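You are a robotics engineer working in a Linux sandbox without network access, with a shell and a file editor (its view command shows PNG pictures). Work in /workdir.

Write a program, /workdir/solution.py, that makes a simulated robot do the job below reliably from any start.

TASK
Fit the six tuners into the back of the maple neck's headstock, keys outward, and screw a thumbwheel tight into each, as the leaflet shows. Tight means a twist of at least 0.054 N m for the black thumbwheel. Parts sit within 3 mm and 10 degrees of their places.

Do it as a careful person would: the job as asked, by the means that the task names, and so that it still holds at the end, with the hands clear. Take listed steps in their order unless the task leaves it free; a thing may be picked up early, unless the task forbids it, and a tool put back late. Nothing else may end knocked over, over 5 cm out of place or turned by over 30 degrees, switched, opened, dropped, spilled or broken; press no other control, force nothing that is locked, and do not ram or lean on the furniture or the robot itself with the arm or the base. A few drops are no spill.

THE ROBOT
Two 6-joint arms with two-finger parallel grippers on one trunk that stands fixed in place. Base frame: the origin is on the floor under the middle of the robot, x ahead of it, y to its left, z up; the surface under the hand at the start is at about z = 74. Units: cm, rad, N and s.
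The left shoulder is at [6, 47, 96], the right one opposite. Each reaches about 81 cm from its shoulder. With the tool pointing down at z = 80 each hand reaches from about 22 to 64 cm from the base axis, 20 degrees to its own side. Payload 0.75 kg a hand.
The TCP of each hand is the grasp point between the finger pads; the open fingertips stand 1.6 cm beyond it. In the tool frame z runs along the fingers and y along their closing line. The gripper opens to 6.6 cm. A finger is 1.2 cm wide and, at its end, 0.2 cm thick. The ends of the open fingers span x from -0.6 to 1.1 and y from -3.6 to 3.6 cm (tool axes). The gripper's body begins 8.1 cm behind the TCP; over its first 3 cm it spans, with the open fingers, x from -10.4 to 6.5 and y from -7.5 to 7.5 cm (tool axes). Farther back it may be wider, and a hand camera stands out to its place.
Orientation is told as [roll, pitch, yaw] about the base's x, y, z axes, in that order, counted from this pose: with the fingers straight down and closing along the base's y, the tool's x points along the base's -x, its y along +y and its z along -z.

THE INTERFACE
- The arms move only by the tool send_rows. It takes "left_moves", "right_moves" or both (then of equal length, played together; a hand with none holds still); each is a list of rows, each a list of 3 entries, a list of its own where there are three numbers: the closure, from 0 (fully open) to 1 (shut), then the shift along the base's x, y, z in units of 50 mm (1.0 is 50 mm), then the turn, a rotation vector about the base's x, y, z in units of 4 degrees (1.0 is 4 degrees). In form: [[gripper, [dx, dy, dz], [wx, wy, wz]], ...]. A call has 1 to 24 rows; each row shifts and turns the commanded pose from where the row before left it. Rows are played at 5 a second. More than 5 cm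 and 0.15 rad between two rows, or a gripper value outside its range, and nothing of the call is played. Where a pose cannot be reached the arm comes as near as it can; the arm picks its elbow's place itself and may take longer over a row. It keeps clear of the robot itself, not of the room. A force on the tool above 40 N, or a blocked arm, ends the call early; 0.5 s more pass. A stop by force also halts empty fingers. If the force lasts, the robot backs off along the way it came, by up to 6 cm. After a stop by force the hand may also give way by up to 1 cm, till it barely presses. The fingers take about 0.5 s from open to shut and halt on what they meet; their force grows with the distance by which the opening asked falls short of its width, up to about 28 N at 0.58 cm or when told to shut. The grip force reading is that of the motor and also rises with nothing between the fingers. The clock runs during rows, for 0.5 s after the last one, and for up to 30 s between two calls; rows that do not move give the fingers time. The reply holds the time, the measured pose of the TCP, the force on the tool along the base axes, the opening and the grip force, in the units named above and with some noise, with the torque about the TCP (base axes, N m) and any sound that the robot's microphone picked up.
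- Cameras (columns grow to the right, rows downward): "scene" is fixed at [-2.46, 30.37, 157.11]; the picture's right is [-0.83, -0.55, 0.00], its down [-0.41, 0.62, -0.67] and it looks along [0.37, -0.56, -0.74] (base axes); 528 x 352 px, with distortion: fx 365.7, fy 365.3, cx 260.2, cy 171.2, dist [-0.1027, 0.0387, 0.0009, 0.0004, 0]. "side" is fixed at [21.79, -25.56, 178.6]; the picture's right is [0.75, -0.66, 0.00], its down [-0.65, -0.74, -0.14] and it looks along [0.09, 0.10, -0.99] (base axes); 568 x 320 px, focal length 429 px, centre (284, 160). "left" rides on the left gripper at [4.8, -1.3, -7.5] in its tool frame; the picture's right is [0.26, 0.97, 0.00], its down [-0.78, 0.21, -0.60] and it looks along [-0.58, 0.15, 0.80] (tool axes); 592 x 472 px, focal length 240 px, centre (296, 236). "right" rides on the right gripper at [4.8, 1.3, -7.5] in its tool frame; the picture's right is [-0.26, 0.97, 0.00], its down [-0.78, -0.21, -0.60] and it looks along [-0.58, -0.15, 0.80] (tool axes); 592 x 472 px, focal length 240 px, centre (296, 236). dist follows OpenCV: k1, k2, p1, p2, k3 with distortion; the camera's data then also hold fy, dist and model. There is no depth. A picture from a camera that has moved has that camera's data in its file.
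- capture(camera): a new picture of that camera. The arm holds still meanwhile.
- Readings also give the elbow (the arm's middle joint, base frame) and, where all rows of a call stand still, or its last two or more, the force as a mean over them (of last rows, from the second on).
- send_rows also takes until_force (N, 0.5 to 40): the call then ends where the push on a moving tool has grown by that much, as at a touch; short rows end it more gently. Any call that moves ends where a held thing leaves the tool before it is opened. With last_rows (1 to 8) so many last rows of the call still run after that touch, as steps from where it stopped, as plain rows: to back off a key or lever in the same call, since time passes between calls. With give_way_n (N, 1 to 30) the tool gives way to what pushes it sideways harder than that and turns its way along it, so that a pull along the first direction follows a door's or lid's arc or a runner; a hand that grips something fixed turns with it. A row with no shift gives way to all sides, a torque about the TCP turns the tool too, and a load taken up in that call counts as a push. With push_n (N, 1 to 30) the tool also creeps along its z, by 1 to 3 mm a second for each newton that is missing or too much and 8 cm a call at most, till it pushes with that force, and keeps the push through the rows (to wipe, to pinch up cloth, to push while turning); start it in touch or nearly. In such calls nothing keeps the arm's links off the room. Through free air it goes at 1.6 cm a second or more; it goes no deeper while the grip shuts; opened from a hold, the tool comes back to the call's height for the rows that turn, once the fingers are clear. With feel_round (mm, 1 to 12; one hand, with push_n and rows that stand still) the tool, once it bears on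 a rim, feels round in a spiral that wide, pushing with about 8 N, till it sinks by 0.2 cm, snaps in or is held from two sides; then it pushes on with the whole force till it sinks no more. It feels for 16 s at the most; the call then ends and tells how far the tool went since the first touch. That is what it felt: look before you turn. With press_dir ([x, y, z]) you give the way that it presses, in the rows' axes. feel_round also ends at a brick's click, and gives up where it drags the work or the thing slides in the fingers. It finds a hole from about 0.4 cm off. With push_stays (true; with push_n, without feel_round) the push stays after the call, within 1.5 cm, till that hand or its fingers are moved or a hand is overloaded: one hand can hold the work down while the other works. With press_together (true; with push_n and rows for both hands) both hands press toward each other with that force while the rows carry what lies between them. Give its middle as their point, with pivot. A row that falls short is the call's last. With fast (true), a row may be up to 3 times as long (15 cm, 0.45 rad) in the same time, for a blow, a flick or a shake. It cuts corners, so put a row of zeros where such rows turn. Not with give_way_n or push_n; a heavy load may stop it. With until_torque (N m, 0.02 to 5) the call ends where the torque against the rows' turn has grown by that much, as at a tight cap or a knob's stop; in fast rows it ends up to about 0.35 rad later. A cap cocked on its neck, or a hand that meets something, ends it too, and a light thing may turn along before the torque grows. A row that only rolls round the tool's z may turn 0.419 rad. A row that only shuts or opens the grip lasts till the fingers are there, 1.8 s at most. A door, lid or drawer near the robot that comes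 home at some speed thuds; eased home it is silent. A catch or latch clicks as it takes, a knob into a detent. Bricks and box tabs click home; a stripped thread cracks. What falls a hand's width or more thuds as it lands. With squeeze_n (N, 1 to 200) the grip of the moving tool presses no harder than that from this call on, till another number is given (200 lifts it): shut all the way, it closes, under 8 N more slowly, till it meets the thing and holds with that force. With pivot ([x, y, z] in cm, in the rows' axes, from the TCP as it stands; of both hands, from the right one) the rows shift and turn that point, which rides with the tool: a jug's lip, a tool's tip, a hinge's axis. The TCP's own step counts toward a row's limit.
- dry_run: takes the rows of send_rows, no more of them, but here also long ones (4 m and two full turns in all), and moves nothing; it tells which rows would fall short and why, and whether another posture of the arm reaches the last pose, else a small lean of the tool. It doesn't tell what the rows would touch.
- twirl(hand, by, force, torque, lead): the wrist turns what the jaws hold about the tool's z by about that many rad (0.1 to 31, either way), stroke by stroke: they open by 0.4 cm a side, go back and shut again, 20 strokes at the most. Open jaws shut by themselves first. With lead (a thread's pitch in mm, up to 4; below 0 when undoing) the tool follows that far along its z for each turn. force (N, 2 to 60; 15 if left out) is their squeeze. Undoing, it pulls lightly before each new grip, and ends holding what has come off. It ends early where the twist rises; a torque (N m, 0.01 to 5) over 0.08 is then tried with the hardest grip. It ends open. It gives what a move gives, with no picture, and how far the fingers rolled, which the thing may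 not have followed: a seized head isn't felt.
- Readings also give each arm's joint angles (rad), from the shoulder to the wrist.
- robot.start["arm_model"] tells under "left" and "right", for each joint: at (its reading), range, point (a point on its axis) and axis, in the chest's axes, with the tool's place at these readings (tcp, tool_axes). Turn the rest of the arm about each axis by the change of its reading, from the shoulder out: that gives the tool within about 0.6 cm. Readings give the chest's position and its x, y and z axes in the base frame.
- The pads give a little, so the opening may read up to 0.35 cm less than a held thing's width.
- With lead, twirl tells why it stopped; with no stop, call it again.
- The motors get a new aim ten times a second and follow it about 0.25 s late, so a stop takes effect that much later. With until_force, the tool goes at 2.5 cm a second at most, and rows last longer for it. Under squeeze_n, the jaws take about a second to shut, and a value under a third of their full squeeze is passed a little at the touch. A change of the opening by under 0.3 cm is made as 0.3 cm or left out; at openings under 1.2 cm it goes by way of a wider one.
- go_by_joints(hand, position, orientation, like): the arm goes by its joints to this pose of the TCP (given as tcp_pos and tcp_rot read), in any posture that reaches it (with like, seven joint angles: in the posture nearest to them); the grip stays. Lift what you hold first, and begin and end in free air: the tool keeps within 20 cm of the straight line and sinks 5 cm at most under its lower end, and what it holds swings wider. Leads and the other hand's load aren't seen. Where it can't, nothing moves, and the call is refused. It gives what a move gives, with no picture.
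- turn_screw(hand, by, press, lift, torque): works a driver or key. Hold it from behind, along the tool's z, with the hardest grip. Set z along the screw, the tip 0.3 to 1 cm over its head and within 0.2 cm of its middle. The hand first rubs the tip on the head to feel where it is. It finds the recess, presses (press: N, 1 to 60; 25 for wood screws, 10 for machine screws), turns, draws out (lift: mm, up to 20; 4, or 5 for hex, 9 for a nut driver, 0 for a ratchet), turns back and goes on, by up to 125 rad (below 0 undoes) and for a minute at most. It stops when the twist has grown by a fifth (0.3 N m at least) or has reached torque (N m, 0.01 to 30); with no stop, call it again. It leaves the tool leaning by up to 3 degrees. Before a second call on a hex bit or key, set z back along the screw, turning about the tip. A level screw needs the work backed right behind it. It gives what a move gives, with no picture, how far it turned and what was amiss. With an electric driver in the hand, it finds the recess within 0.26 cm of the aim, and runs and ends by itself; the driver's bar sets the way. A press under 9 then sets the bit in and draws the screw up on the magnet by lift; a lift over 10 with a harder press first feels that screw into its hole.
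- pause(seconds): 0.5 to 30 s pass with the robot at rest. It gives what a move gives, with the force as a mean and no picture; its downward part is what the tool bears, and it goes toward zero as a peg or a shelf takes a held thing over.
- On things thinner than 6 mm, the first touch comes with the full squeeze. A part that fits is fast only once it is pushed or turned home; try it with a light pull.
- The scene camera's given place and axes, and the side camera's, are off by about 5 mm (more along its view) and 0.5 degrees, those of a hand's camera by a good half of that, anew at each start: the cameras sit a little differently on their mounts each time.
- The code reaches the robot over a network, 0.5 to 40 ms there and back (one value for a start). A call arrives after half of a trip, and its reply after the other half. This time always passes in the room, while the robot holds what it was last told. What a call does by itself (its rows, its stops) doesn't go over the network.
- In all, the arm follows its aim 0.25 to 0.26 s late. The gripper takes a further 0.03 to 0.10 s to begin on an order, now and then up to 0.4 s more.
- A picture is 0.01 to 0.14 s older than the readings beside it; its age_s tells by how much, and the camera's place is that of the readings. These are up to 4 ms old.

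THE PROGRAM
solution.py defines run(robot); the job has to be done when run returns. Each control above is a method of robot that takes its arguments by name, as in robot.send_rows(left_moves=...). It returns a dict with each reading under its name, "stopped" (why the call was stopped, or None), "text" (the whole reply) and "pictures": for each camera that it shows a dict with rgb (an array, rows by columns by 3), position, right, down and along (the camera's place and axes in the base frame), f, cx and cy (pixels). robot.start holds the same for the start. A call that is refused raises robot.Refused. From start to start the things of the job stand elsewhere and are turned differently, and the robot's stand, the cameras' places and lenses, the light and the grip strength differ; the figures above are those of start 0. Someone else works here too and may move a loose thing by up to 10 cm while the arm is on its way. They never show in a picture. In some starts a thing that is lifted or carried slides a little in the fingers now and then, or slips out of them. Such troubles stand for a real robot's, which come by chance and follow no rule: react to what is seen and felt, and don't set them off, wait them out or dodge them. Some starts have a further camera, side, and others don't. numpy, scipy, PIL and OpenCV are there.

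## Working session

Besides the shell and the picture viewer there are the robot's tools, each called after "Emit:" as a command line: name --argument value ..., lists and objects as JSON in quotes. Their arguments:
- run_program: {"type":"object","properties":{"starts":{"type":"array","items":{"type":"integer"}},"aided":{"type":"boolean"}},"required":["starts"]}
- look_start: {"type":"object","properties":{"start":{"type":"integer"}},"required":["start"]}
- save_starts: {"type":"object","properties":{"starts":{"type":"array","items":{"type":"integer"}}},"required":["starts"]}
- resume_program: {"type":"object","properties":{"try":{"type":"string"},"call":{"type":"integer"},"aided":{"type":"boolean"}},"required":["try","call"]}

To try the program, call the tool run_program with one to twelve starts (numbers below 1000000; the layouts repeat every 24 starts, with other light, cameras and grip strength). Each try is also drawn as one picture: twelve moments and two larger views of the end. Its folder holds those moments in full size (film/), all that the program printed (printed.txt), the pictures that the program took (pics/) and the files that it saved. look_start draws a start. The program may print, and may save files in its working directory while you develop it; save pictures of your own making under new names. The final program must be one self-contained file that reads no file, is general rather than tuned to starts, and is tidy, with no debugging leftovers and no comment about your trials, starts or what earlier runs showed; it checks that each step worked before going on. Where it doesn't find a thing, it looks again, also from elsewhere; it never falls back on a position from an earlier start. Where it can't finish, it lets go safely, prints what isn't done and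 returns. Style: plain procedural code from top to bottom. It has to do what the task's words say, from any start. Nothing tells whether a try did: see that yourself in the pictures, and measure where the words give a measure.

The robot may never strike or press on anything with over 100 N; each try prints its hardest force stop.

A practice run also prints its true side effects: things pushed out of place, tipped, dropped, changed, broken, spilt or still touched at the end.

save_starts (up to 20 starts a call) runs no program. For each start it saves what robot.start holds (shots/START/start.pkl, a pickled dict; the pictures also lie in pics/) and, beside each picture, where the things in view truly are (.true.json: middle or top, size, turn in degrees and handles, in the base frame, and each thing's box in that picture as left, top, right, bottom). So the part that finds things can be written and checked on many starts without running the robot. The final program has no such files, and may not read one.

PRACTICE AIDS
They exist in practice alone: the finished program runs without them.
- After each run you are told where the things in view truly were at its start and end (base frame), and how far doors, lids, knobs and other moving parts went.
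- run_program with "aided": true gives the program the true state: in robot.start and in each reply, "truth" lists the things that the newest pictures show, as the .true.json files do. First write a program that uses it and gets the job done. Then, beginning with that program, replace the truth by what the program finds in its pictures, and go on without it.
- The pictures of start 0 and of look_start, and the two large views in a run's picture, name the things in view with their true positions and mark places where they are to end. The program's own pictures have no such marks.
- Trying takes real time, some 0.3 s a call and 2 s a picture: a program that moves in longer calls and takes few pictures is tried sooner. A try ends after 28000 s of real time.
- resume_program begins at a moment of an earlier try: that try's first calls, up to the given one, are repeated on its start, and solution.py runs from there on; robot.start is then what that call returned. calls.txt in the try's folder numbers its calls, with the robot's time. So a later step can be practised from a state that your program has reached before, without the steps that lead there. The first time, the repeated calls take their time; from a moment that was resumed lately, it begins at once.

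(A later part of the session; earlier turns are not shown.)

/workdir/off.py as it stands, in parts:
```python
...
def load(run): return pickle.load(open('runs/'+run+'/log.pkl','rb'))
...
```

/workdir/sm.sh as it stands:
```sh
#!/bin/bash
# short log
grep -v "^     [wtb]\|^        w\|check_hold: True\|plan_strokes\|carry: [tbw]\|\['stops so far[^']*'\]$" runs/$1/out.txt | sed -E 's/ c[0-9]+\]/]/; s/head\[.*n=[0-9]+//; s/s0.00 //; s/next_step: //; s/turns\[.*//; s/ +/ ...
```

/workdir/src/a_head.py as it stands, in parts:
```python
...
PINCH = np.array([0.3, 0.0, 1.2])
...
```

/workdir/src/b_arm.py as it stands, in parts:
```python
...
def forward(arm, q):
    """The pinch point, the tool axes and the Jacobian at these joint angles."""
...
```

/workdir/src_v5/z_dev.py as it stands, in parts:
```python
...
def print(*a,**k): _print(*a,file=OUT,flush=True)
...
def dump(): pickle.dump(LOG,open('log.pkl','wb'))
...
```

```bash
cd /workdir; ./sm.sh 040_start153 170
```

```text
[18 24s] find_headstock: [54.59 -5. 78.6 ] yaw -0.0 d[ 0.29 -0. 0. ] err[ 1.55 -0.4 0.53 -4.08 -17.03 -33.49]
   [42 52s] survey: [[37.6, -5.5, 77.2], [38.3, -27.0, 75.6]] => 000000
   [48 81s] inspect: t*[39.88 -0.19 77.12] y-90 t2 s0.80 |true[0.06 0.08 0.08] y-91 t0 n=12
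   !! 58 take 96.1 ['stopped in row 4 (right hand): the held thing left the tool; 
   [58 96s] take: True w2.38 h29 l40 s2 open0.0 t[39.84 -0.15 78.24] y-90 t2 |true[-0.1 -0.07 -1.06] y-81 t0
   [59 96s] check_hold: False open0.0 at[ 1.27 -0.26 0.51] hold[-0.52 0.46 1.21] z[-0.29 0.57 -0.77] t[39.84 -0.15 78.24] y-90 t2 |true[-0.1 -0.07 -1.06] y-81 t0
   [59 96s] carry: None h29 l41 s2
   [97 142s] survey: [[37.3, -5.8, 77.2], [38.6, -27.0, 75.6]]
   [103 164s] review: 2 None => 000000
   [109 178s] inspect: t*[ 39.67 -11.36 77.14] y-90 t1 s0.85 |true[-0.03 0.05 0.05] y-90 t0 n=12
   [118 193s] take: True w2.24 h1 l45 s1 open2.26 t[ 39.65 -11.33 80.09] y-90 t1 |true[-0.01 0.02 0.12] y-91 t0
   [130 226s] press_down: t[57.47 -0.83 78.49] y-88 t1 |true[-0.02 0.06 0.19] y-88 t1
   [130 226s] insert: True off[ 0.18 0.17 -0.11] t[57.47 -0.83 78.49] y-88 t1 |true[-0.02 0.06 0.19] y-88 t1
   [139 238s] review: 2 t*[57.43 -0.83 78.56] y-88 t1 s0.74 |true[0.02 0.07 0.03] y-88 t0 => 001000
   [145 250s] inspect: t*[39.79 -0.41 77.08] y-81 t1 s0.81 |true[0.03 0.07 0.11] y-81 t0 n=11
   [157 268s] take: True w2.24 h10 l35 s1 open2.23 t[39.71 -0.48 80. ] y-81 t1 |true[0.01 0.05 0.11] y-82 t0
   [171 290s] press_down: t[57.14 -4.98 78.57] y-91 t1 |true[-0.02 0.1 0.1 ] y-91 t0
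   [171 290s] insert: True off[-0.15 0.02 -0.03] t[57.14 -4.98 78.57] y-91 t1 |true[-0.02 0.1 0.1 ] y-91 t0
   [180 303s] review: 1 t*[57.12 -4.94 78.62] y-90 t0 s0.75 |true[ 0.01 0.05 -0.02] y-91 t0 => 011000
   [186 315s] inspect: t*[39.66 -5.86 77.1 ] y-90 t1 s0.85 |true[-0.03 0.05 0.08] y-90 t0 n=10
   [194 328s] take: True w2.24 h2 l30 s1 open2.23 t[39.51 -5.99 80.11] y-90 t1 |true[ 0.03 -0.02 0.08] y-90 t1
   [205 358s] press_down: t[57.33 -8.92 78.55] y-92 t2 |true[-0.13 0.06 0.08] y-93 t2
   [205 358s] insert: True off[ 0.16 -0.04 -0.05] t[57.33 -8.92 78.55] y-92 t2 |true[-0.13 0.06 0.08] y-93 t2
   [214 371s] review: 0 t*[57.22 -8.86 78.64] y-93 t1 s0.78 |true[ 0. 0.01 -0.04] y-93 t0 => 111000
   [220 384s] inspect: b*[35.32 -0.36 77.05] y-91 t1 s0.87 |true[0.02 0.05 0.13] y-90 t0 n=9
   [228 398s] take: True w2.24 h-1 l34 s-0 open2.23 b[35.16 -0.42 80.12] y-90 t1 |true[-0.01 0.11 0.25] y-90 t1
   [236 411s] press_down: b[51.82 -0.97 78.58] y-89 t2 |true[-0.2 0.07 0.25] y-89 t1
   [236 411s] insert: True off[ 0.05 -0.09 -0.02] b[51.82 -0.97 78.58] y-89 t2 |true[-0.2 0.07 0.25] y-89 t1
   [245 421s] review: 5 b*[51.7 -0.91 78.6 ] y-89 t0 s0.87 |true[-0.05 0.03 -0. ] y-89 t0 => 111001
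   [251 432s] inspect: b*[ 35.28 -11.33 77.11] y-90 t1 s0.87 |true[-0.03 0.04 0.08] y-89 t0 n=8
   [258 446s] take: True w2.24 h-1 l24 s-0 open2.26 b[ 35.17 -11.28 80.35] y-90 t1 |true[-0.02 0.09 0.03] y-89 t0
   [274 482s] press_down: b[51.88 -4.76 78.58] y-90 t2 |true[-0.16 0.05 0.16] y-89 t1
   [274 482s] insert: True off[ 0.11 0.12 -0.02] b[51.88 -4.76 78.58] y-90 t2 |true[-0.16 0.05 0.16] y-89 t1
   [283 492s] review: 4 b*[51.8 -4.74 78.62] y-90 t0 s0.88 |true[-0.07 0.04 -0.01] y-89 t0 => 111011
   [289 504s] inspect: b*[35.27 -5.81 77.1 ] y-90 t1 s0.87 |true[-0.03 0. 0.09] y-90 t0 n=7
   [299 520s] take: True w2.24 h0 l14 s0 open2.23 b[35.28 -5.91 80.13] y-90 t1 |true[ 0.06 -0. 0.15] y-90 t0
   [309 550s] press_down: b[52.02 -8.75 78.73] y-88 t3 |true[-0.19 0.07 -0.01] y-89 t1
   [309 550s] insert: True off[ 0.18 -0.01 0.13] b[52.02 -8.75 78.73] y-88 t3 |true[-0.19 0.07 -0.01] y-89 t1
   [318 562s] review: 3 b*[51.88 -8.78 78.61] y-89 t0 s0.88 |true[-0.04 0.1 -0.01] y-89 t0 => 111111
   [324 573s] inspect: w[ 46.16 -38.38 74.78] y-1 t1 s0.92 |true[-0.07 -0.02 0.02] y147 t0 n=6
   [334 588s] take: True w1.8 h88 l40 s-1 open1.78 w[ 46.28 -38.57 76.08] y-91 t1 |true[-0.1 -0.03 0.02] y147 t0
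   [343 601s] insert: True off[ 0.08 0.12 -0.04] w[57.41 -0.59 80.26] y-130 t0 |true[-0.12 -0.01 0.14] y108 t2
   [352 613s] review: 2 t*[57.29 -0.7 78.58] y-88 t0 s0.66 |true[-0.04 0.06 0.01] y-89 t0 => 112111
   [437 808s] review: 2 t*[57.43 -0.64 78.63] y-92 t0 s0.66 |true[-0. 0.09 -0.03] y-93 t0 => 112111
   [480 905s] review: 2 t*[57.37 -0.54 78.59] y-94 t1 s0.64 |true[ 0.04 0.03 -0. ] y-94 t0 => 113111
   [486 917s] inspect: w[ 46.58 -24.48 74.75] y2 t1 s0.92 |true[-0.09 -0.02 0.05] y177 t0 n=5
   [497 935s] take: True w1.8 h-16 l31 s1 open1.78 w[ 46.55 -24.4 76.06] y162 t1 |true[0.04 0.09 0.14] y177 t1
   [504 945s] insert: True off[ 0.14 0.12 -0.09] w[57.53 -4.49 80.21] y-130 t1 |true[-0.05 -0.01 0.09] y-115 t2
   [513 956s] review: 1 t*[57.41 -4.56 78.61] y-91 t1 s0.68 |true[ 0.03 0.07 -0.01] y-91 t0 => 123111
   [585 1138s] review: 1 t*[57.45 -4.55 78.61] y-91 t0 s0.68 |true[-0.02 0.09 -0. ] y-92 t0 => 123111
   [624 1230s] review: 1 t*[57.21 -4.52 78.63] y-94 t0 s0.67 |true[ 0.01 0.12 -0.02] y-94 t0 => 133111
   [630 1241s] inspect: w[ 46.82 -18.64 74.76] y2 t1 s0.90 |true[-0.04 0.04 0.04] y-58 t0 n=4
   [632 1247s] still_there: False 0.24
   [632 1247s] take: False w1.8 h3 l25 s1 open3.05  => 133111
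   [638 1258s] inspect: None n=3
   [675 1299s] survey: [[37.5, -5.5, 77.2], [38.3, -26.8, 75.6]] => 133111
   [681 1316s] inspect: w[ 42.79 -17.77 74.73] y-1 t1 s0.93 |true[-0.1 -0.04 0.07] y161 t0 n=4
   [688 1331s] take: True w1.8 h76 l25 s-1 open1.78 w[ 43.08 -17.92 76.15] y-102 t2 |true[-0.09 -0.08 0.05] y160 t3
   [696 1342s] insert: True off[ 0.1 0.08 -0.14] w[57.31 -8.48 80.16] y-140 t0 |true[-0.12 -0.02 0.14] y121 t1
   [705 1353s] review: 0 t*[57.25 -8.49 78.55] y-92 t1 s0.69 |true[-0.04 0.04 0.04] y-93 t0 => 233111
   [783 1534s] review: 0 None => 033111
   [793 1549s] move_to: FAILED off[0.1 0.11 0.55]
   [794 1551s] press_home: t*[57.45 -8.41 78.8 ] y16 t8 s0.78 |true[-0.12 0.01 0.07] y16 t10 h39 l30 s-0
   [801 1559s] review: 0 None => 033111
   [811 1574s] move_to: FAILED off[0.26 0.12 0.51]
   [812 1576s] press_home: t*[57.47 -8.41 78.77] y16 t9 s0.79 |true[-0.12 0.01 0.06] y16 t10 h40 l31 s-0
   [818 1583s] review: 0 None => 033111
   [828 1598s] move_to: FAILED off[0.28 0.13 0.5 ]
   [829 1600s] press_home: t*[57.49 -8.42 78.77] y16 t9 s0.79 |true[-0.13 0.02 0.07] y16 t10 h40 l32 s0
   [835 1607s] review: 0 None => 033111
   [845 1622s] move_to: FAILED off[0.13 0.05 0.62]
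   [846 1624s] press_home: t*[57.47 -8.42 78.75] y17 t9 s0.79 |true[-0.11 0.02 0.09] y16 t10 h40 l30 s-0
   [853 1632s] review: 0 None => 033111
   [863 1647s] move_to: FAILED off[0.22 0.19 0.53]
   [864 1649s] press_home: t*[57.48 -8.4 78.76] y16 t8 s0.76 |true[-0.14 -0. 0.09] y16 t10 h40 l31 s0
   [870 1656s] review: 0 None => 033111
   [880 1671s] move_to: FAILED off[0.12 0.09 0.6 ]
   [881 1673s] press_home: t*[57.48 -8.42 78.76] y16 t8 s0.78 |true[-0.13 0.02 0.08] y16 t10 h40 l30 s-0
   [887 1680s] review: 0 None => 033111
   [897 1696s] move_to: FAILED off[0.2 0.19 0.51]
   [898 1697s] press_home: t*[57.44 -8.44 78.81] y16 t8 s0.79 |true[-0.1 0.04 0.03] y16 t10 h40 l31 s0
   [905 1705s] review: 0 None => 033111
```

```bash
cd /workdir; cat t42.py; python3 t42.py 040_start153 705 783 | cut -c1-220
```

```text
from off import *
L=load(sys.argv[1]);a,b=int(sys.argv[2]),int(sys.argv[3]);prev=None
for e in L:
    if e['kind']=='go' and a<=e['n']<=b:
        A=mkarm(e);s=''
        if A.held is not None:
            p=held_part(A);c=p.point+(p.rot@[-.4,1.45*(1 if p.kind=='treble' else -1),-.6] if p.kind!='wheel' else 0);last=c
            s=f"part{p.point.round(2)} r{np.degrees(turn_vector(p.rot@about_z(np.pi/2))).round(0)}"
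        else: c=A.point
        t=min(e['truth'],key=lambda t:np.linalg.norm(t['centre']-c))
        print(e['n'],e['tag'][:5],s or A.point.round(2),'dq',((A.q-prev.q)*1000).round() if prev else '','lead',((A.aim-A.q-softness(A.q)[0])*1000).round(),'o',A.opening,t['centre'],t['yaw'],t['tilt']);prev=A
706 strok [57.46 -8.42 82.41] dq  lead [ -1.   3.  19.   7. -14.  -8.] o 2.9 [56.9, -8.5, 80.3] 121.0 0
707 strok [57.3  -8.55 81.76] dq [  0.  -1.  23.   4. -19. -11.] lead [  3.   4.  15.   7. -12.  -4.] o 2.9 [56.9, -8.5, 80.3] 121.0 0
708 strok [57.19 -8.61 80.45] dq [  0.  21.   1.   3. -10. -11.] lead [ 3.  1. -1.  8. -5. -2.] o 2.9 [56.9, -8.5, 80.3] 121.0 0
709 strok [57.33 -8.43 80.76] dq [ 0. -1. -5.  6. -2. -0.] lead [ 3.  2.  4.  7. -8. -2.] o 2.9 [56.9, -8.5, 80.3] 121.0 0
710 strok [57.34 -8.41 80.79] dq [ 1.  1. -4. -3.  3.  2.] lead [  3.   1.   8.  11. -11.  -4.] o 1.78 [57.0, -8.5, 80.3] 122.0 1
711 strok [57.6  -8.58 80.79] dq [  306.   -40.    83. -1233.   -91.  2539.] lead [ 5. 13.  5. -1. -9.  2.] o 1.78 [57.0, -8.5, 80.4] 21.0 2
712 strok [57.55 -8.58 80.73] dq [-0.  2. -5.  6.  5. -5.] lead [  5.  11.   9.  -7. -14.   7.] o 2.88 [56.9, -8.5, 80.3] 20.0 0
714 strok [57.25 -8.53 81.74] dq [ -307.    22.   -82.  1219.   109. -2522.] lead [-1. -2.  3.  4. -5.  0.] o 2.88 [56.9, -8.5, 80.3] 20.0 0
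715 strok [57.31 -8.59 80.37] dq [ -0.  19.   9.   6. -26. -15.] lead [ 1. -3.  5.  7. -4. -1.] o 2.88 [56.9, -8.5, 80.3] 20.0 0
716 strok [57.31 -8.58 80.39] dq [-0.  1. -3. -0.  2. -1.] lead [ 1. -4.  7.  7. -6. -0.] o 1.78 [57.0, -8.5, 80.3] 20.0 1
717 strok [57.36 -8.48 80.32] dq [  310.   -40.    86. -1228.   -96.  2536.] lead [ 3.  9. -1. -4. -3.  9.] o 1.8 [57.1, -8.4, 80.3] -77.0 0
718 strok [57.36 -8.46 80.32] dq [ 1.  0. -1. -1.  0.  9.] lead [ 2.  8. -1. -3. -3.  0.] o 2.88 [57.1, -8.4, 80.2] -76.0 0
720 strok [57.27 -8.49 81.67] dq [ -308.    18.   -86.  1220.   110. -2522.] lead [-3. -0. -4.  8.  5. -7.] o 2.88 [57.1, -8.4, 80.2] -76.0 0
721 strok [57.34 -8.45 80.65] dq [ -1.  16.   7.  15. -22. -24.] lead [-3.  2.  1.  1.  2.  1.] o 2.88 [57.1, -8.4, 80.2] -76.0 0
722 strok [57.35 -8.53 80.41] dq [ -0.  -1.   9.  -1. -10.  -1.] lead [-3.  3. -8.  2. 12.  3.] o 1.78 [57.0, -8.4, 80.2] -76.0 1
723 strok [57.43 -8.44 80.47] dq [  308.   -30.    58. -1226.   -68.  2532.] lead [  3.   6.  11. -11. -13.  16.] o 1.78 [57.1, -8.4, 80.4] -164.0 1
724 strok [57.43 -8.4  80.5 ] dq [ 1. -1.  2. -2. -3.  5.] lead [  3.   7.  10.  -9. -11.  10.] o 2.88 [57.1, -8.4, 80.2] -163.0 0
726 strok [57.36 -8.46 81.84] dq [ -308.    17.   -82.  1213.   106. -2511.] lead [-3. -0.  3.  9.  2. -9.] o 2.88 [57.1, -8.4, 80.2] -163.0 0
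727 strok [57.36 -8.44 80.67] dq [  0.  15.  11.  10. -24. -20.] lead [-4.  2.  4.  8.  2. -4.] o 2.88 [57.1, -8.4, 80.2] -163.0 0
728 strok [57.39 -8.44 80.66] dq [-1. -2.  6.  5. -6. -6.] lead [-3.  4. -2.  2.  8.  2.] o 1.78 [57.1, -8.4, 80.2] -163.0 0
729 strok [57.55 -8.47 80.75] dq [  308.   -31.    61. -1232.   -69.  2538.] lead [  3.   8.  14.  -4. -17.   9.] o 1.78 [57.2, -8.4, 80.4] 99.0 2
730 strok [57.52 -8.32 80.78] dq [ 2.  2. -4. -2.  1.  0.] lead [  1.   6.  18.  -3. -18.   8.] o 2.88 [57.1, -8.4, 80.2] 99.0 0
732 strok [57.44 -8.37 82.17] dq [ -309.    16.   -85.  1216.   106. -2509.] lead [ -4.  -0.  14.  12.  -5. -12.] o 2.88 [57.1, -8.4, 80.2] 99.0 0
733 strok [57.29 -8.49 80.13] dq [ -1.  24.  21.  15. -33. -26.] lead [-4. -7.  4.  6.  3. -2.] o 2.88 [57.1, -8.4, 80.2] 99.0 0
734 strok [57.07 -8.6  80.11] dq [-3.  0.  2.  8. 13. -8.] lead [ -2.  -7. -14.  -0.  11.   6.] o 2.88 [57.1, -8.4, 80.2] 99.0 0
735 strok [57.25 -8.43 80.61] dq [  1.   0. -17.  -4.   9.   9.] lead [  1.  -7. -10.  -4.   7.  10.] o 2.88 [57.1, -8.4, 80.2] 99.0 0
736 strok [57.31 -8.51 80.71] dq [-0. -1. -3. -7.  3.  9.] lead [ 1. -6. -7.  3.  5.  1.] o 1.8 [57.0, -8.4, 80.3] 98.0 2
737 strok [57.61 -8.46 80.47] dq [  310.   -36.    86. -1233.  -105.  2531.] lead [  3.   3.  14.   3. -11.   2.] o 1.78 [57.2, -8.4, 80.3] 2.0 4
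738 strok [57.43 -8.32 80.37] dq [ 1. -0. -0. 13. -0. -9.] lead [  2.   3.  14. -10. -10.  10.] o 2.88 [57.1, -8.4, 80.2] 2.0 0
740 strok [57.25 -8.42 81.65] dq [ -308.    13.   -72.  1217.   102. -2516.] lead [-4. -1. -3.  4.  5. -3.] o 2.88 [57.1, -8.4, 80.2] 2.0 0
741 strok [57.34 -8.57 82.82] dq [ -1. -21.  -2. -15.  14.  18.] lead [ -3.   3. -10.   5.  10.   1.] o 2.88 [57.1, -8.4, 80.2] 2.0 0
743 strok [57.23 -8.54 81.56] dq [ -1.  25.  -6.  11.  -3. -16.] lead [  0.  -6.  11.   8. -11.  -6.] o 2.88 [57.1, -8.4, 80.2] 2.0 0
744 strok [57.24 -8.58 80.23] dq [  0.  13.  20.  11. -35. -21.] lead [ 1. -1. -4.  5.  4. -0.] o 2.88 [57.1, -8.4, 80.2] 2.0 0
745 strok [57.2  -8.42 80.6 ] dq [-0. -1. -8.  6. 11. -4.] lead [ 1. -0. -8.  1.  5.  4.] o 2.88 [57.1, -8.4, 80.2] 2.0 0
746 strok [57.31 -8.44 80.72] dq [ -1.   2. -10.  -5.   6.   4.] lead [ 1. -3.  2.  6. -1. -1.] o 1.8 [57.0, -8.4, 80.2] 3.0 2
747 strok [57.57 -8.48 80.62] dq [  308.   -42.    92. -1237.  -105.  2539.] lead [ 4. 11.  1.  2. -1.  6.] o 1.78 [57.2, -8.4, 80.2] -88.0 2
748 strok [57.44 -8.37 80.53] dq [ 0. -0.  1. 11. -2. -0.] lead [ 4. 12. -0. -9.  1.  6.] o 2.88 [57.1, -8.4, 80.1] -88.0 0
750 strok [57.25 -8.54 81.53] dq [ -308.    25.   -87.  1216.   117. -2521.] lead [-2. -3. -2.  6.  2. -2.] o 2.88 [57.1, -8.4, 80.1] -88.0 0
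751 strok [57.29 -8.52 80.3 ] dq [ -0.  22.  -1.   7. -16. -16.] lead [-1. -7. 11.  7. -6. -2.] o 2.88 [57.1, -8.4, 80.1] -88.0 0
752 strok [57.24 -8.44 80.37] dq [-0.  1. -1.  7.  3. -2.] lead [-1. -7.  1.  2.  4. -1.] o 2.88 [57.1, -8.4, 80.1] -88.0 0
753 strok [57.31 -8.52 80.48] dq [-1. -1. -3. -4.  4.  1.] lead [-0. -7.  4.  6. -0. -2.] o 1.78 [57.0, -8.5, 80.3] -90.0 2
754 strok [57.52 -8.49 80.64] dq [  310.   -50.    99. -1241.  -110.  2540.] lead [ 3. 15. -7.  6.  4.  3.] o 1.8 [57.0, -8.4, 80.5] 172.0 3
755 strok [57.4  -8.4  80.55] dq [ 0.  1. -1.  9.  1.  2.] lead [ 3. 14. -6. -3.  3.  1.] o 2.88 [56.8, -8.4, 80.4] 172.0 8
757 strok [57.24 -8.54 81.55] dq [ -309.    27.   -93.  1225.   120. -2527.] lead [-1. -3. -2.  3.  1. -2.] o 2.88 [56.8, -8.4, 80.4] 172.0 8
758 strok [57.33 -8.49 80.56] dq [  1.  15.   4.   5. -21. -19.] lead [ 0. -1.  6.  6. -3.  1.] o 2.9 [56.8, -8.4, 80.4] 172.0 8
759 strok [57.46 -8.51 80.59] dq [-2.  2. -3.  5. -2. -4.] lead [ 2. -2.  8.  1. -1.  5.] o 1.82 [57.1, -8.7, 80.4] 174.0 9
760 strok [57.56 -8.51 80.65] dq [  308.   -43.    85. -1234.   -93.  2545.] lead [ 5. 13.  1. -4. -2.  6.] o 1.82 [57.1, -8.4, 80.6] 80.0 0
761 strok [57.46 -8.32 80.72] dq [ 3. -0. -2.  1.  1.  0.] lead [ 2. 13.  2. -5. -2.  6.] o 2.93 [56.9, -8.2, 80.3] 80.0 9
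763 strok [57.26 -8.47 81.61] dq [ -309.    26.   -87.  1221.   114. -2520.] lead [-3. -4.  0.  4.  1. -3.] o 2.93 [56.9, -8.2, 80.3] 80.0 9
764 strok [57.55 -8.58 80.58] dq [ -4.  21.  -5.   6. -16. -14.] lead [ 1. -6. 17.  6. -7. -5.] o 2.93 [57.0, -8.2, 80.3] 80.0 8
765 strok [57.36 -8.43 80.45] dq [ 3.  1.  2.  2.  0. -3.] lead [ 3. -7. 15.  6.  4. -2.] o 2.93 [57.0, -8.2, 80.3] 81.0 8
766 strok [57.38 -8.57 80.62] dq [-2. -3.  0. -1.  5.  3.] lead [ 6. -4. 15.  7. -1. -5.] o 1.75 [57.1, -8.1, 80.3] 90.0 10
767 strok [57.52 -8.34 80.77] dq [  312.   -43.    86. -1234.  -100.  2534.] lead [ 2. 12.  6. -0. -5.  6.] o 1.8 [57.4, -8.3, 80.5] -6.0 10
768 strok [57.5  -8.31 80.79] dq [ 0.  1. -3.  3.  3.  1.] lead [ 2. 11.  8. -3. -8.  5.] o 2.88 [57.2, -8.2, 80.3] -6.0 8
770 strok [57.32 -8.45 81.66] dq [ -309.    24.   -82.  1223.   107. -2520.] lead [-3. -4.  2.  4.  3. -4.] o 2.88 [57.1, -8.2, 80.3] -6.0 7
771 strok [57.42 -8.5  80.59] dq [ -0.  14.  10.   6. -25. -19.] lead [-3.  1.  4.  7.  3. -1.] o 2.88 [57.1, -8.2, 80.3] -6.0 7
772 strok [57.32 -8.54 80.57] dq [-1.  2. -3.  1.  9. -1.] lead [-2. -1.  9. 11.  1. -0.] o 2.88 [57.1, -8.2, 80.3] -6.0 7
773 strok [57.31 -8.58 80.6 ] dq [-3.  1. -1.  8.  4.  0.] lead [ 1. -2. 10.  3. -3. -1.] o 1.78 [57.0, -8.2, 80.5] -31.0 7
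774 strok [57.56 -8.55 80.34] dq [  310.   -31.    72. -1236.   -92.  2524.] lead [  5.   2.  13.  -5. -11.  20.] o 1.85 [57.4, -8.5, 80.3] -137.0 9
775 strok [57.5  -8.26 80.56] dq [ 3. -0. -7.  4.  3.  8.] lead [  2.   2.  20.  -9. -15.  12.] o 2.93 [57.4, -8.5, 80.3] -136.0 9
777 strok [57.28 -8.44 81.62] dq [ -308.    15.   -69.  1215.   100. -2514.] lead [-4. -3.  1.  7.  3. -4.] o 2.93 [57.4, -8.4, 80.3] -135.0 9
778 revie [56.58 -7.96 84.34] dq [  72.  -26. -103. -259.  106.  341.] lead [-1. -5.  9.  8. -1. -8.] o 6.6 [57.4, -8.4, 80.3] -135.0 9
780 revie [56.66 -7.23 84.85] dq [ 108.  104. -260. -349.  172.  941.] lead [ -1.  -9.  30.   3. -21.  -3.] o 6.6 [57.4, -8.4, 80.3] -135.0 9
782 revie [55.7  -7.33 83.95] dq [ 109. -112.  290. -355. -187.  954.] lead [ -1. -13.  15.   0.  -6.  -4.] o 6.6 [57.4, -8.4, 80.3] -135.0 9
```

```bash
cd /workdir; cat off.py; ls runs | tail -50 | tr '\n' ' '
```

```text
import pickle,sys,copy,time
from sol import *
import sol
np.set_printoptions(precision=3,suppress=True,linewidth=200)
def load(run): return pickle.load(open('runs/'+run+'/log.pkl','rb'))
def mkarm(e): return SimpleNamespace(**copy.deepcopy(e['arm']))
def mkview(e,arm=None):
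    if e['pic']['rgb'].ndim<3: e=dict(e,pic=dict(e['pic'],rgb=cv2.imdecode(e['pic']['rgb'],1)))
    if arm is None: arm=mkarm(e)
    v=SimpleNamespace(**copy.deepcopy(e['view']));v.rgb=cv2.GaussianBlur(e['pic']['rgb'].astype(np.float32),(0,0),0.6);v.tone=np.log(v.rgb+25);v.corners=None;v.raw=e['pic']['rgb'];v.truth=e['truth'];v.tag=e['tag']
    if arm is not None: place_view(arm,v)
    return v
def pics(L,*tags): return [e for e in L if e['kind']=='pic' and (not tags or e['tag'].startswith(tags))]
def grid(ims,cols,f='v/a.png'):
    h=max(i.shape[0] for i in ims);w=max(i.shape[1] for i in ims)
    M=np.zeros(((len(ims)+cols-1)//cols*h,cols*w,3),np.uint8)
    for k,i in enumerate(ims): M[k//cols*h:k//cols*h+i.shape[0],k%cols*w:k%cols*w+i.shape[1]]=i
    cv2.imwrite(f,M)
def bgr(v,gam=1): return np.ascontiguousarray((255*(v.raw[:,:,::-1]/255.)**gam).astype(np.uint8))
def label(im,t): cv2.putText(im,str(t),(3,14),0,0.5,(0,255,255),1);return im
def crop(v,centre,items=(),half=45,sc=4,gam=.7,pts=()):
    cen=project(v,np.array(centre,float)).round().astype(int)
    im=cv2.getRectSubPix(bgr(v,gam),(2*half+1,2*half+1),(float(cen[0]),float(cen[1])))
    im=cv2.resize(im,None,fx=sc,fy=sc,interpolation=cv2.INTER_CUBIC)
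    for X in items:
        P=(project(v,X)-cen+half+.5)*sc-.5
        cv2.polylines(im,[np.int32(cv2.convexHull(np.float32(P))*8)],True,(0,0,255),1,cv2.LINE_AA,3)
    for X in pts:
        for p in ((project(v,X)-cen+half+.5)*sc-.5).reshape(-1,2): cv2.circle(im,tuple(int(a) for a in p.round()),1,(0,0,255),-1)
    return im

def calibrated(L):
    P=pics(L,'head','find');arm=mkarm(P[-1]);arm.reading=None
    V=[mkview(e,arm) for e in P];obs=[(v,camera_over_headstock(v)) for v in V]
    nr=sol.note_reading;sol.note_reading=lambda *a:0
    head=calibrate(arm,[o for o in obs if o[1] is not None]);sol.note_reading=nr
    return arm,head
def cached(run):
    import os
    L=load(run);f=f'runs/{run}/cal.pkl'
    if not os.path.exists(f): pickle.dump(calibrated(L),open(f,'wb'))
    return (L,)+pickle.load(open(f,'rb'))
027_start4 028_start0 029_start1 029_start3 029_start4 029_start9 030_start0 030_start14 030_start2 030_start7 031_start101 031_start102 031_start104 031_start106 031_start107 031_start111 031_start117 031_start119 032_start7 033_start100 033_start103 033_start108 033_start110 033_start113 033_start114 033_start116 033_start98 034_start98 035_start100 036_start103 037_start120 037_start121 037_start122 037_start123 037_start127 037_start129 037_start133 037_start136 037_start139 037_start142 038_start121 039_start121 040_start144 040_start145 040_start146 040_start149 040_start151 040_start152 040_start153 040_start163 
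```

```bash
cd /workdir; cat > t83.py <<'EOF'
from off import *
import glob,os
rows=[]
for r in sorted(os.listdir('runs')):
    if r[:3] not in('031','033','037','040') or not os.path.exists(f'runs/{r}/log.pkl'): continue
    L=[e for e in load(r) if e['kind']=='go']
    R=[]
    for k in range(2,len(L)-1):
        p,a,b,c=L[k-2:k+2]
        if b['tag']!='stroke' or a['tag']!='stroke': continue
        A,B,C,P=[SimpleNamespace(**e['arm']) for e in(a,b,c,p)]
        if A.opening<2 and B.opening<2 and abs(B.q[5]-A.q[5])>.3:
            def w(e):
                T=[t for t in e['truth'] if t['name'].startswith('black')]
                return min(T,key=lambda t:np.linalg.norm(np.array(t['centre'])-A.point))
            try: ws=[w(e) for e in(p,a,b,c)]
            except: continue
            R.append([P.point[2],A.point[2],B.point[2],C.point[2]]+[x['centre'][2] for x in ws]+[x['tilt'] for x in ws]+list((B.q-A.q)*1000)+[A.point[0],A.point[1],b['n'],np.degrees(np.arccos(-A.rot[2,2]))]+list(b['rd']['right_contact_force']))
    if not R: continue
    R=np.array(R);rows.append((r,R))
    lift=R[:,6]-R[:,7]
    print(r,len(R),'grip dz %.2f'%np.mean(R[:,1]-R[:,0]),'stroke dz %.2f+-%.2f'%(np.mean(R[:,2]-R[:,1]),np.std(R[:,2]-R[:,1])),'lift at grip %.2f'%np.mean(R[:,5]-R[:,4]),'end lift mean %.2f'%lift.mean(),'n>=.2:',(lift>.15).sum(),'n>=.3',(lift>.25).sum(),'maxtilt',R[:,8:12].max(),'fz %.1f'%R[:,-1].mean())
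pickle.dump(rows,open('strokes.pkl','wb'))
EOF
python3 t83.py
```

```text
031_start101 82 grip dz 0.04 stroke dz -0.02+-0.12 lift at grip 0.05 end lift mean 0.06 n>=.2: 4 n>=.3 0 maxtilt 9.0 fz 1.4
031_start102 85 grip dz 0.05 stroke dz -0.09+-0.16 lift at grip 0.05 end lift mean 0.06 n>=.2: 7 n>=.3 1 maxtilt 7.0 fz 1.4
031_start104 68 grip dz -0.00 stroke dz -0.17+-0.14 lift at grip 0.03 end lift mean 0.03 n>=.2: 2 n>=.3 0 maxtilt 5.0 fz 2.0
031_start106 88 grip dz 0.00 stroke dz -0.06+-0.09 lift at grip 0.03 end lift mean 0.04 n>=.2: 4 n>=.3 0 maxtilt 5.0 fz 1.0
031_start107 88 grip dz 0.02 stroke dz -0.02+-0.14 lift at grip 0.05 end lift mean 0.06 n>=.2: 10 n>=.3 1 maxtilt 7.0 fz 1.5
031_start111 89 grip dz 0.03 stroke dz -0.08+-0.14 lift at grip 0.05 end lift mean 0.06 n>=.2: 9 n>=.3 2 maxtilt 6.0 fz 1.1
031_start117 90 grip dz 0.05 stroke dz -0.02+-0.13 lift at grip 0.05 end lift mean 0.05 n>=.2: 10 n>=.3 0 maxtilt 5.0 fz 1.2
031_start119 86 grip dz 0.04 stroke dz -0.09+-0.14 lift at grip 0.06 end lift mean 0.05 n>=.2: 7 n>=.3 2 maxtilt 6.0 fz 1.4
033_start100 88 grip dz 0.03 stroke dz -0.04+-0.13 lift at grip 0.05 end lift mean 0.05 n>=.2: 4 n>=.3 0 maxtilt 7.0 fz 1.6
033_start103 172 grip dz 0.04 stroke dz -0.03+-0.13 lift at grip 0.05 end lift mean 0.07 n>=.2: 25 n>=.3 7 maxtilt 6.0 fz 2.9
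033_start108 86 grip dz 0.02 stroke dz -0.09+-0.16 lift at grip 0.05 end lift mean 0.05 n>=.2: 8 n>=.3 1 maxtilt 5.0 fz 1.4
033_start110 94 grip dz 0.02 stroke dz -0.07+-0.12 lift at grip 0.04 end lift mean 0.06 n>=.2: 6 n>=.3 1 maxtilt 7.0 fz 1.4
033_start113 94 grip dz 0.02 stroke dz -0.16+-0.10 lift at grip 0.04 end lift mean 0.04 n>=.2: 7 n>=.3 2 maxtilt 5.0 fz 0.9
033_start114 88 grip dz 0.04 stroke dz -0.08+-0.12 lift at grip 0.05 end lift mean 0.05 n>=.2: 5 n>=.3 1 maxtilt 6.0 fz 1.4
033_start116 90 grip dz 0.02 stroke dz -0.10+-0.13 lift at grip 0.04 end lift mean 0.05 n>=.2: 9 n>=.3 1 maxtilt 9.0 fz 1.2
037_start121 17 grip dz 0.12 stroke dz -0.07+-0.22 lift at grip 0.08 end lift mean 0.06 n>=.2: 2 n>=.3 1 maxtilt 3.0 fz 2.2
037_start123 90 grip dz 0.02 stroke dz -0.04+-0.12 lift at grip 0.04 end lift mean 0.04 n>=.2: 2 n>=.3 0 maxtilt 7.0 fz 1.1
037_start133 92 grip dz 0.02 stroke dz -0.09+-0.15 lift at grip 0.05 end lift mean 0.07 n>=.2: 12 n>=.3 1 maxtilt 7.0 fz 1.1
037_start136 89 grip dz 0.04 stroke dz -0.08+-0.13 lift at grip 0.04 end lift mean 0.04 n>=.2: 5 n>=.3 1 maxtilt 7.0 fz 1.2
037_start139 81 grip dz 0.06 stroke dz -0.11+-0.15 lift at grip 0.06 end lift mean 0.03 n>=.2: 4 n>=.3 1 maxtilt 10.0 fz 1.2
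037_start142 89 grip dz 0.01 stroke dz -0.05+-0.13 lift at grip 0.03 end lift mean 0.07 n>=.2: 13 n>=.3 3 maxtilt 9.0 fz 1.7
040_start144 88 grip dz 0.06 stroke dz -0.10+-0.11 lift at grip 0.06 end lift mean 0.05 n>=.2: 4 n>=.3 0 maxtilt 11.0 fz 1.4
040_start145 91 grip dz 0.03 stroke dz -0.06+-0.13 lift at grip 0.05 end lift mean 0.05 n>=.2: 5 n>=.3 1 maxtilt 6.0 fz 1.4
040_start146 195 grip dz 0.08 stroke dz -0.06+-0.08 lift at grip 0.06 end lift mean 0.04 n>=.2: 5 n>=.3 0 maxtilt 5.0 fz 2.8
040_start149 94 grip dz 0.04 stroke dz -0.02+-0.13 lift at grip 0.05 end lift mean 0.06 n>=.2: 7 n>=.3 0 maxtilt 9.0 fz 1.4
040_start152 68 grip dz 0.02 stroke dz -0.23+-0.15 lift at grip 0.04 end lift mean 0.04 n>=.2: 3 n>=.3 2 maxtilt 4.0 fz 2.1
040_start153 45 grip dz 0.04 stroke dz -0.08+-0.12 lift at grip 0.05 end lift mean 0.07 n>=.2: 6 n>=.3 1 maxtilt 10.0 fz 1.6
040_start163 80 grip dz 0.01 stroke dz -0.11+-0.12 lift at grip 0.04 end lift mean 0.03 n>=.2: 2 n>=.3 1 maxtilt 7.0 fz 1.7
```

```bash
cd /workdir; python3 t42.py 040_start151 101 160 | cut -c1-200; cat t78.py
```

```text
101 take part[50.47 -0.84 79.98] r[ 1. -0.  5.] dq  lead [  1.  -8.   4.   5.   4. -10.] o 2.47 [52.3, -0.4, 79.5] -84.0 2
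103 carry part[66.49 -5.22 81.3 ] r[-0.  1. -0.] dq [-243.  312. -683.  771.  132. -891.] lead [ 0. -5. -2.  1. -3. -5.] o 2.47 [68.4, -4.9, 80.8] -91.0 2
105 inser part[66.38 -5.12 80.98] r[-0.  0.  0.] dq [  1.  -5.  30. -30. -38.   7.] lead [  3.   0. -15.   9.   9. -12.] o 2.47 [68.2, -4.7, 80.5] -89.0 3
106 inser part[66.44 -4.94 81.49] r[-0.  0. -0.] dq [  2.  -1. -15.  13.  12. -10.] lead [  3.   1. -19.   4.   9.  -2.] o 2.47 [68.3, -4.6, 81.0] -89.0 3
107 inser part[66.64 -4.84 81.92] r[ 0. -0. -0.] dq [  0.  -0.  -8. -11.  -2.  11.] lead [ -2.   2. -12.   9.   2. -13.] o 2.47 [68.5, -4.5, 81.5] -89.0 4
108 inser part[66.6  -4.8  81.83] r[ 1. -0.  0.] dq [ -2.   0.  -0.  18.  -2. -14.] lead [-1.  1.  1. -2. -0.  1.] o 2.47 [68.5, -4.4, 81.4] -89.0 4
109 inser part[66.64 -4.86 81.84] r[ 0. -0.  0.] dq [ 0.  1. -1. -8.  2.  3.] lead [-2.  1.  9. -4. -3. -1.] o 2.47 [68.5, -4.5, 81.4] -89.0 4
110 inser part[66.49 -5.05 81.32] r[-0. -0. -0.] dq [ -0.  -0.  14. -12.  -4.  12.] lead [ -1.   1.   1.   8.   0. -13.] o 2.47 [68.4, -4.7, 80.9] -89.0 3
111 inser part[66.44 -4.98 81.47] r[-0.  0. -0.] dq [ 2. -2. -3.  1.  6.  1.] lead [  1.   2.  -7.  15.   0. -14.] o 2.47 [68.3, -4.6, 81.0] -89.0 3
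112 inser part[66.4  -4.88 81.5 ] r[0. 0. 0.] dq [ -1.  -1.  -0.  16.  -3. -12.] lead [-3.  3. -6.  1. -8. -2.] o 2.47 [68.3, -4.5, 81.0] -89.0 3
113 inser part[66.6  -4.85 81.64] r[ 0. -0.  0.] dq [ -2.   1.   0. -10. -13.   3.] lead [-3.  2. -1.  1. -0. -4.] o 2.47 [68.5, -4.5, 81.2] -89.0 4
114 inser part[66.47 -5.1  79.66] r[ 0.  0. -0.] dq [ -0.  31.  -1. -27.  -9.  40.] lead [  1.   2. -11.  -2.  -1.  -5.] o 2.47 [68.3, -4.7, 79.1] -89.0 2
115 inser part[66.47 -4.72 80.04] r[ 0. -0. -0.] dq [  5.   1. -10.  -4.   1.  -0.] lead [ 1.  1. -4. -1. -7. -5.] o 2.47 [68.3, -4.3, 79.5] -89.0 3
116 inser part[66.55 -4.85 79.93] r[ 0. -0.  0.] dq [ -3.  -1.   8.  -7. -10.   3.] lead [-3.  2. -2.  6. -0. -8.] o 2.47 [68.4, -4.5, 79.4] -89.0 3
117 inser part[66.56 -4.93 79.85] r[ 0. -0.  0.] dq [-2. -0.  1. 11. -1. -5.] lead [-1.  2. -3.  2.  7. -2.] o 2.47 [68.4, -4.5, 79.3] -89.0 2
118 press part[66.38 -5.01 78.28] r[ 1. -3. -0.] dq [   6.    0.   90. -278.  -98.  282.] lead [  -8.    2.  -93.  280.  105. -284.] o 2.24 [68.1, -4.1, 78.6] -70.0 11
121 let_g part[66.48 -5.06 78.42] r[ 1. -4. -0.] dq [ -1.  -1.   1. -14.  -2.  11.] lead [  0.   0.   0.  16.   1. -16.] o 3.04 [68.1, -4.1, 78.4] -70.0 8
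122 let_g [66.64 -4.81 80.87] dq [  1. -33.  16.  40.  20. -41.] lead [ -0.  -8.  -1.  21.   2. -25.] o 3.04 [68.1, -4.1, 78.4] -70.0 8
123 revie [65.06 -9.29 84.97] dq [ -296.    96.  -412.  1597.   724. -2204.] lead [-2. -3. 11. 11. -7. -8.] o 6.6 [68.1, -4.1, 78.4] -70.0 8
125 revie [64.76 -5.98 82.98] dq [ 222.  -22.    6. -751. -163. 1177.] lead [  1.  -4. -24.  -1.  13.   2.] o 6.6 [68.1, -4.1, 78.4] -70.0 8
127 revie [61.22 -4.69 84.46] dq [ 229.  -30.  119. -792.  110. 1246.] lead [ -0.   2. -13.   5.   9. -11.] o 6.6 [68.1, -4.1, 78.4] -70.0 8
129 take [66.84 -4.66 82.87] dq [ -271.   -32.   121.  1079.  -501. -1467.] lead [-3.  4. -5. 12.  1. -8.] o 3.6 [68.1, -4.1, 78.4] -70.0 8
131 take [66.78 -4.59 80.55] dq [ -1.  39.   2.  38. -37. -43.] lead [ -2.  -5. -12.  -9.   8.  16.] o 3.6 [68.1, -4.1, 78.4] -70.0 8
132 take [66.89 -4.73 80.97] dq [ -0.  -0. -19. -31.  26.  41.] lead [ -2.  -4. -11.  10.   7.  -7.] o 3.6 [68.1, -4.1, 78.4] -70.0 8
133 take [66.8  -4.49 81.09] dq [  1.   0.  -2.  17.  -1. -19.] lead [  1.  -4. -10.   6.   1.  -3.] o 3.6 [68.1, -4.1, 78.4] -70.0 8
134 take [66.86 -4.49 79.96] dq [  0.  18.   6.  13. -30. -16.] lead [ 1. -0.  6.  3. -5. -3.] o 3.6 [68.1, -4.1, 78.4] -70.0 8
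135 take [66.9  -4.54 79.99] dq [-1. -1.  2.  4. -2. -7.] lead [ 2.  1.  4. -1. -3.  4.] o 2.24 [68.0, -3.9, 78.5] -61.0 10
136 take part[66.22 -5.21 79.04] r[-2. 16. 19.] dq [ 0. -9.  9. -8. 11.  1.] lead [ 0.  0. -0.  0. -0.  0.] o 2.23 [67.8, -3.8, 78.6] -54.0 11
138 let_g part[66.22 -5.21 79.04] r[-2. 16. 19.] dq [-1.  0.  0.  6. -0. -8.] lead [ 1. -0. -0. -6.  0.  8.] o 3.13 [67.8, -3.8, 78.4] -55.0 9
139 let_g [66.53 -4.7  81.64] dq [  1. -33.   7. -21.  33.  24.] lead [-0. -2. -3.  1.  0. -1.] o 3.13 [67.8, -3.8, 78.4] -55.0 9
140 revie [61.49 -4.45 86.01] dq [  270.    13.  -165. -1081.   519.  1472.] lead [  2.   7.  19. -11.  -9.  12.] o 6.6 [67.8, -3.8, 78.4] -55.0 9
142 revie [65.1  -6.   83.96] dq [ -230.    39.  -116.   777.  -108. -1225.] lead [-1. -8. 11.  3. -7. -1.] o 6.6 [67.8, -3.8, 78.4] -55.0 9
144 revie [65.07 -9.27 85.36] dq [ -219.     9.    40.   756.   140. -1175.] lead [-2.  7.  7.  7. -3. -9.] o 6.6 [67.8, -3.8, 78.4] -55.0 9
146 take [66.49 -4.45 82.03] dq [ 125.  -53.  274.   20. -542.  129.] lead [  3.  -8.  -2. -13.  -6.  19.] o 3.6 [67.8, -3.8, 78.4] -55.0 9
148 take [66.9  -4.32 81.52] dq [  3.  23. -25.  -7. -18.  -6.] lead [  1.   2.  11.  23.  -8. -19.] o 3.6 [67.8, -3.8, 78.4] -55.0 9
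149 take [66.66 -4.44 80.77] dq [ -1.   0.  25.  36. -14. -32.] lead [-2.  2.  7.  2. -2.  4.] o 3.6 [67.8, -3.8, 78.4] -55.0 9
150 take [66.79 -4.46 79.63] dq [ -2.  30. -23.  12.  -3. -17.] lead [-2. -4.  1. -4. -2.  6.] o 3.6 [67.8, -3.8, 78.4] -55.0 9
151 take [66.74 -4.38 79.66] dq [ 2. -1.  2. -3. -2. 13.] lead [-4. -3. -1. -0.  0. -7.] o 2.3 [67.6, -3.6, 78.5] -41.0 10
152 take part[66.46 -5.08 78.89] r[-0. -4. 37.] dq [  3. -19.  22. -26.   2.  31.] lead [ 0.  0. -0.  0. -0.  0.] o 2.28 [67.4, -3.7, 78.7] -40.0 12
154 let_g part[66.46 -5.01 78.97] r[-0. -5. 37.] dq [ 0.  1. -3.  2.  2. -2.] lead [-0. -1.  3. -2. -2.  2.] o 3.08 [67.5, -3.7, 78.3] -43.0 9
155 let_g [66.39 -4.51 81.39] dq [  0. -31.  11. -41.  18.  46.] lead [-1. -7.  1.  3.  6. -1.] o 3.08 [67.5, -3.7, 78.3] -43.0 9
156 revie [61.34 -4.53 84.74] dq [  320.    17.  -198. -1527.   517.  2244.] lead [ 1. -7. 10. -9. -1.  6.] o 6.56 [67.5, -3.7, 78.3] -43.0 9
158 revie [64.86 -5.99 82.96] dq [ -228.    39.  -126.   777.   -99. -1229.] lead [ -3. -22.  12.   4.  -8.  -3.] o 6.56 [67.5, -3.7, 78.3] -43.0 9
160 revie [64.96 -9.33 84.28] dq [ -221.     5.    51.   755.   129. -1186.] lead [-3. -4. -3.  9.  6. -1.] o 6.56 [67.5, -3.7, 78.3] -43.0 9
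from off import *
L=load(sys.argv[1]);a,b=int(sys.argv[2]),int(sys.argv[3])
ims=[]
for i,e in enumerate(L):
    if e['kind']=='pic' and a<=e['n']<=b and e['arm']['held'] is not None:
        A=mkarm(e);v=mkview(e,A);nx=[x for x in L[i+1:] if 'arm' in x][0];A.held=nx['arm']['held']
        if A.held is None: continue
        p=held_part(A);pts,_=outline(shown_pieces(p),(v.position-p.point)@p.rot,.1);P=[p.point+pts@p.rot.T]
        print(e['n'],'wheel in hand',((p.point-A.point)@A.rot).round(2),(p.rot[:,2]@A.rot).round(2),A.opening)
        for t in e['bench'].tuners:
            if t and np.linalg.norm(t.point-p.point)<4.5: P+=[t.point+outline(shown_pieces(t),(v.position-t.point)@t.rot,.14)[0]@t.rot.T,t.point+cone((.22,1.4))[::2]]
        ims.append(label(crop(v,p.point-UP*.5,pts=P,half=55,sc=4,gam=.5),e['n']))
grid(ims[:6],3)
```

```bash
cd /workdir; cat > t84.py <<'EOF'
from off import *
import os
X=[];Y=[]
for r in ['040_start144','040_start145','040_start153','040_start163','040_start146']:
    L=[e for e in load(r) if e['kind']=='go' and e['tag'] in('stroke','take','insert','let_go')]
    X=[];Y=[]
    for e in L:
        A=SimpleNamespace(**e['arm'])
        if A.doubt>=1: continue
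        p,R,J=forward(A,A.q)
        F=np.array(e['rd']['right_contact_force']);M=np.array(e['rd']['right_moment'])
        tcp=p-R@PINCH
        M=M+np.cross((tcp-p)/100,F)
        tau=J[:3].T@F/100+J[3:].T@M
        X.append(A.aim-A.q);Y.append(tau)
    X=np.array(X);Y=np.array(Y)
    print(r,len(X))
    for j in range(6):
        a=np.polyfit(X[:,j],Y[:,j],1);print('  ',j,a.round(2),'corr %.2f'%np.corrcoef(X[:,j],Y[:,j])[0,1],'sd lead %.1f'%(X[:,j].std()*1000),'sd tau %.2f'%Y[:,j].std())
EOF
python3 t84.py
```

```text
040_start144 682
   0 [-222.64   -0.08] corr -0.49 sd lead 3.1 sd tau 1.40
   1 [-23.39   0.11] corr -0.12 sd lead 8.2 sd tau 1.59
   2 [-26.6    0.82] corr -0.10 sd lead 10.2 sd tau 2.79
   3 [-15.36  -0.03] corr -0.27 sd lead 5.3 sd tau 0.30
   4 [-45.25   0.55] corr -0.13 sd lead 5.8 sd tau 1.98
   5 [-1.98 -0.02] corr -0.26 sd lead 6.4 sd tau 0.05
040_start145 704
   0 [-222.87   -0.22] corr -0.48 sd lead 3.0 sd tau 1.38
   1 [-16.91   0.04] corr -0.07 sd lead 6.8 sd tau 1.64
   2 [-57.43   0.32] corr -0.16 sd lead 8.1 sd tau 2.85
   3 [-13.25  -0.03] corr -0.27 sd lead 5.6 sd tau 0.28
   4 [-44.47   0.4 ] corr -0.13 sd lead 5.7 sd tau 2.03
   5 [-1.47 -0.01] corr -0.17 sd lead 5.6 sd tau 0.05
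040_start153 408
   0 [-205.23   -0.22] corr -0.40 sd lead 2.8 sd tau 1.43
   1 [-24.25   0.04] corr -0.10 sd lead 6.5 sd tau 1.51
   2 [-65.58   0.47] corr -0.20 sd lead 8.2 sd tau 2.65
   3 [-17.22  -0.01] corr -0.32 sd lead 5.6 sd tau 0.30
   4 [-57.06   0.49] corr -0.18 sd lead 5.8 sd tau 1.89
   5 [-1.78 -0.01] corr -0.20 sd lead 5.6 sd tau 0.05
040_start163 652
   0 [-131.77   -0.07] corr -0.33 sd lead 2.6 sd tau 1.05
   1 [-0.26  0.43] corr -0.00 sd lead 7.0 sd tau 1.81
   2 [-44.06   0.12] corr -0.14 sd lead 9.4 sd tau 2.98
   3 [-15.55   0.  ] corr -0.28 sd lead 4.4 sd tau 0.24
   4 [-52.48   0.13] corr -0.18 sd lead 6.8 sd tau 2.02
   5 [-2.14 -0.  ] corr -0.25 sd lead 5.1 sd tau 0.04
040_start146 1511
   0 [-62.38   0.11] corr -0.23 sd lead 6.2 sd tau 1.68
   1 [-62.98  -0.97] corr -0.46 sd lead 10.3 sd tau 1.40
   2 [5.36 0.96] corr 0.04 sd lead 15.7 sd tau 1.91
   3 [-0.13 -0.07] corr -0.03 sd lead 46.3 sd tau 0.22
   4 [-4.41  0.61] corr -0.07 sd lead 21.8 sd tau 1.35
   5 [-0.01 -0.  ] corr -0.02 sd lead 55.1 sd tau 0.05
```

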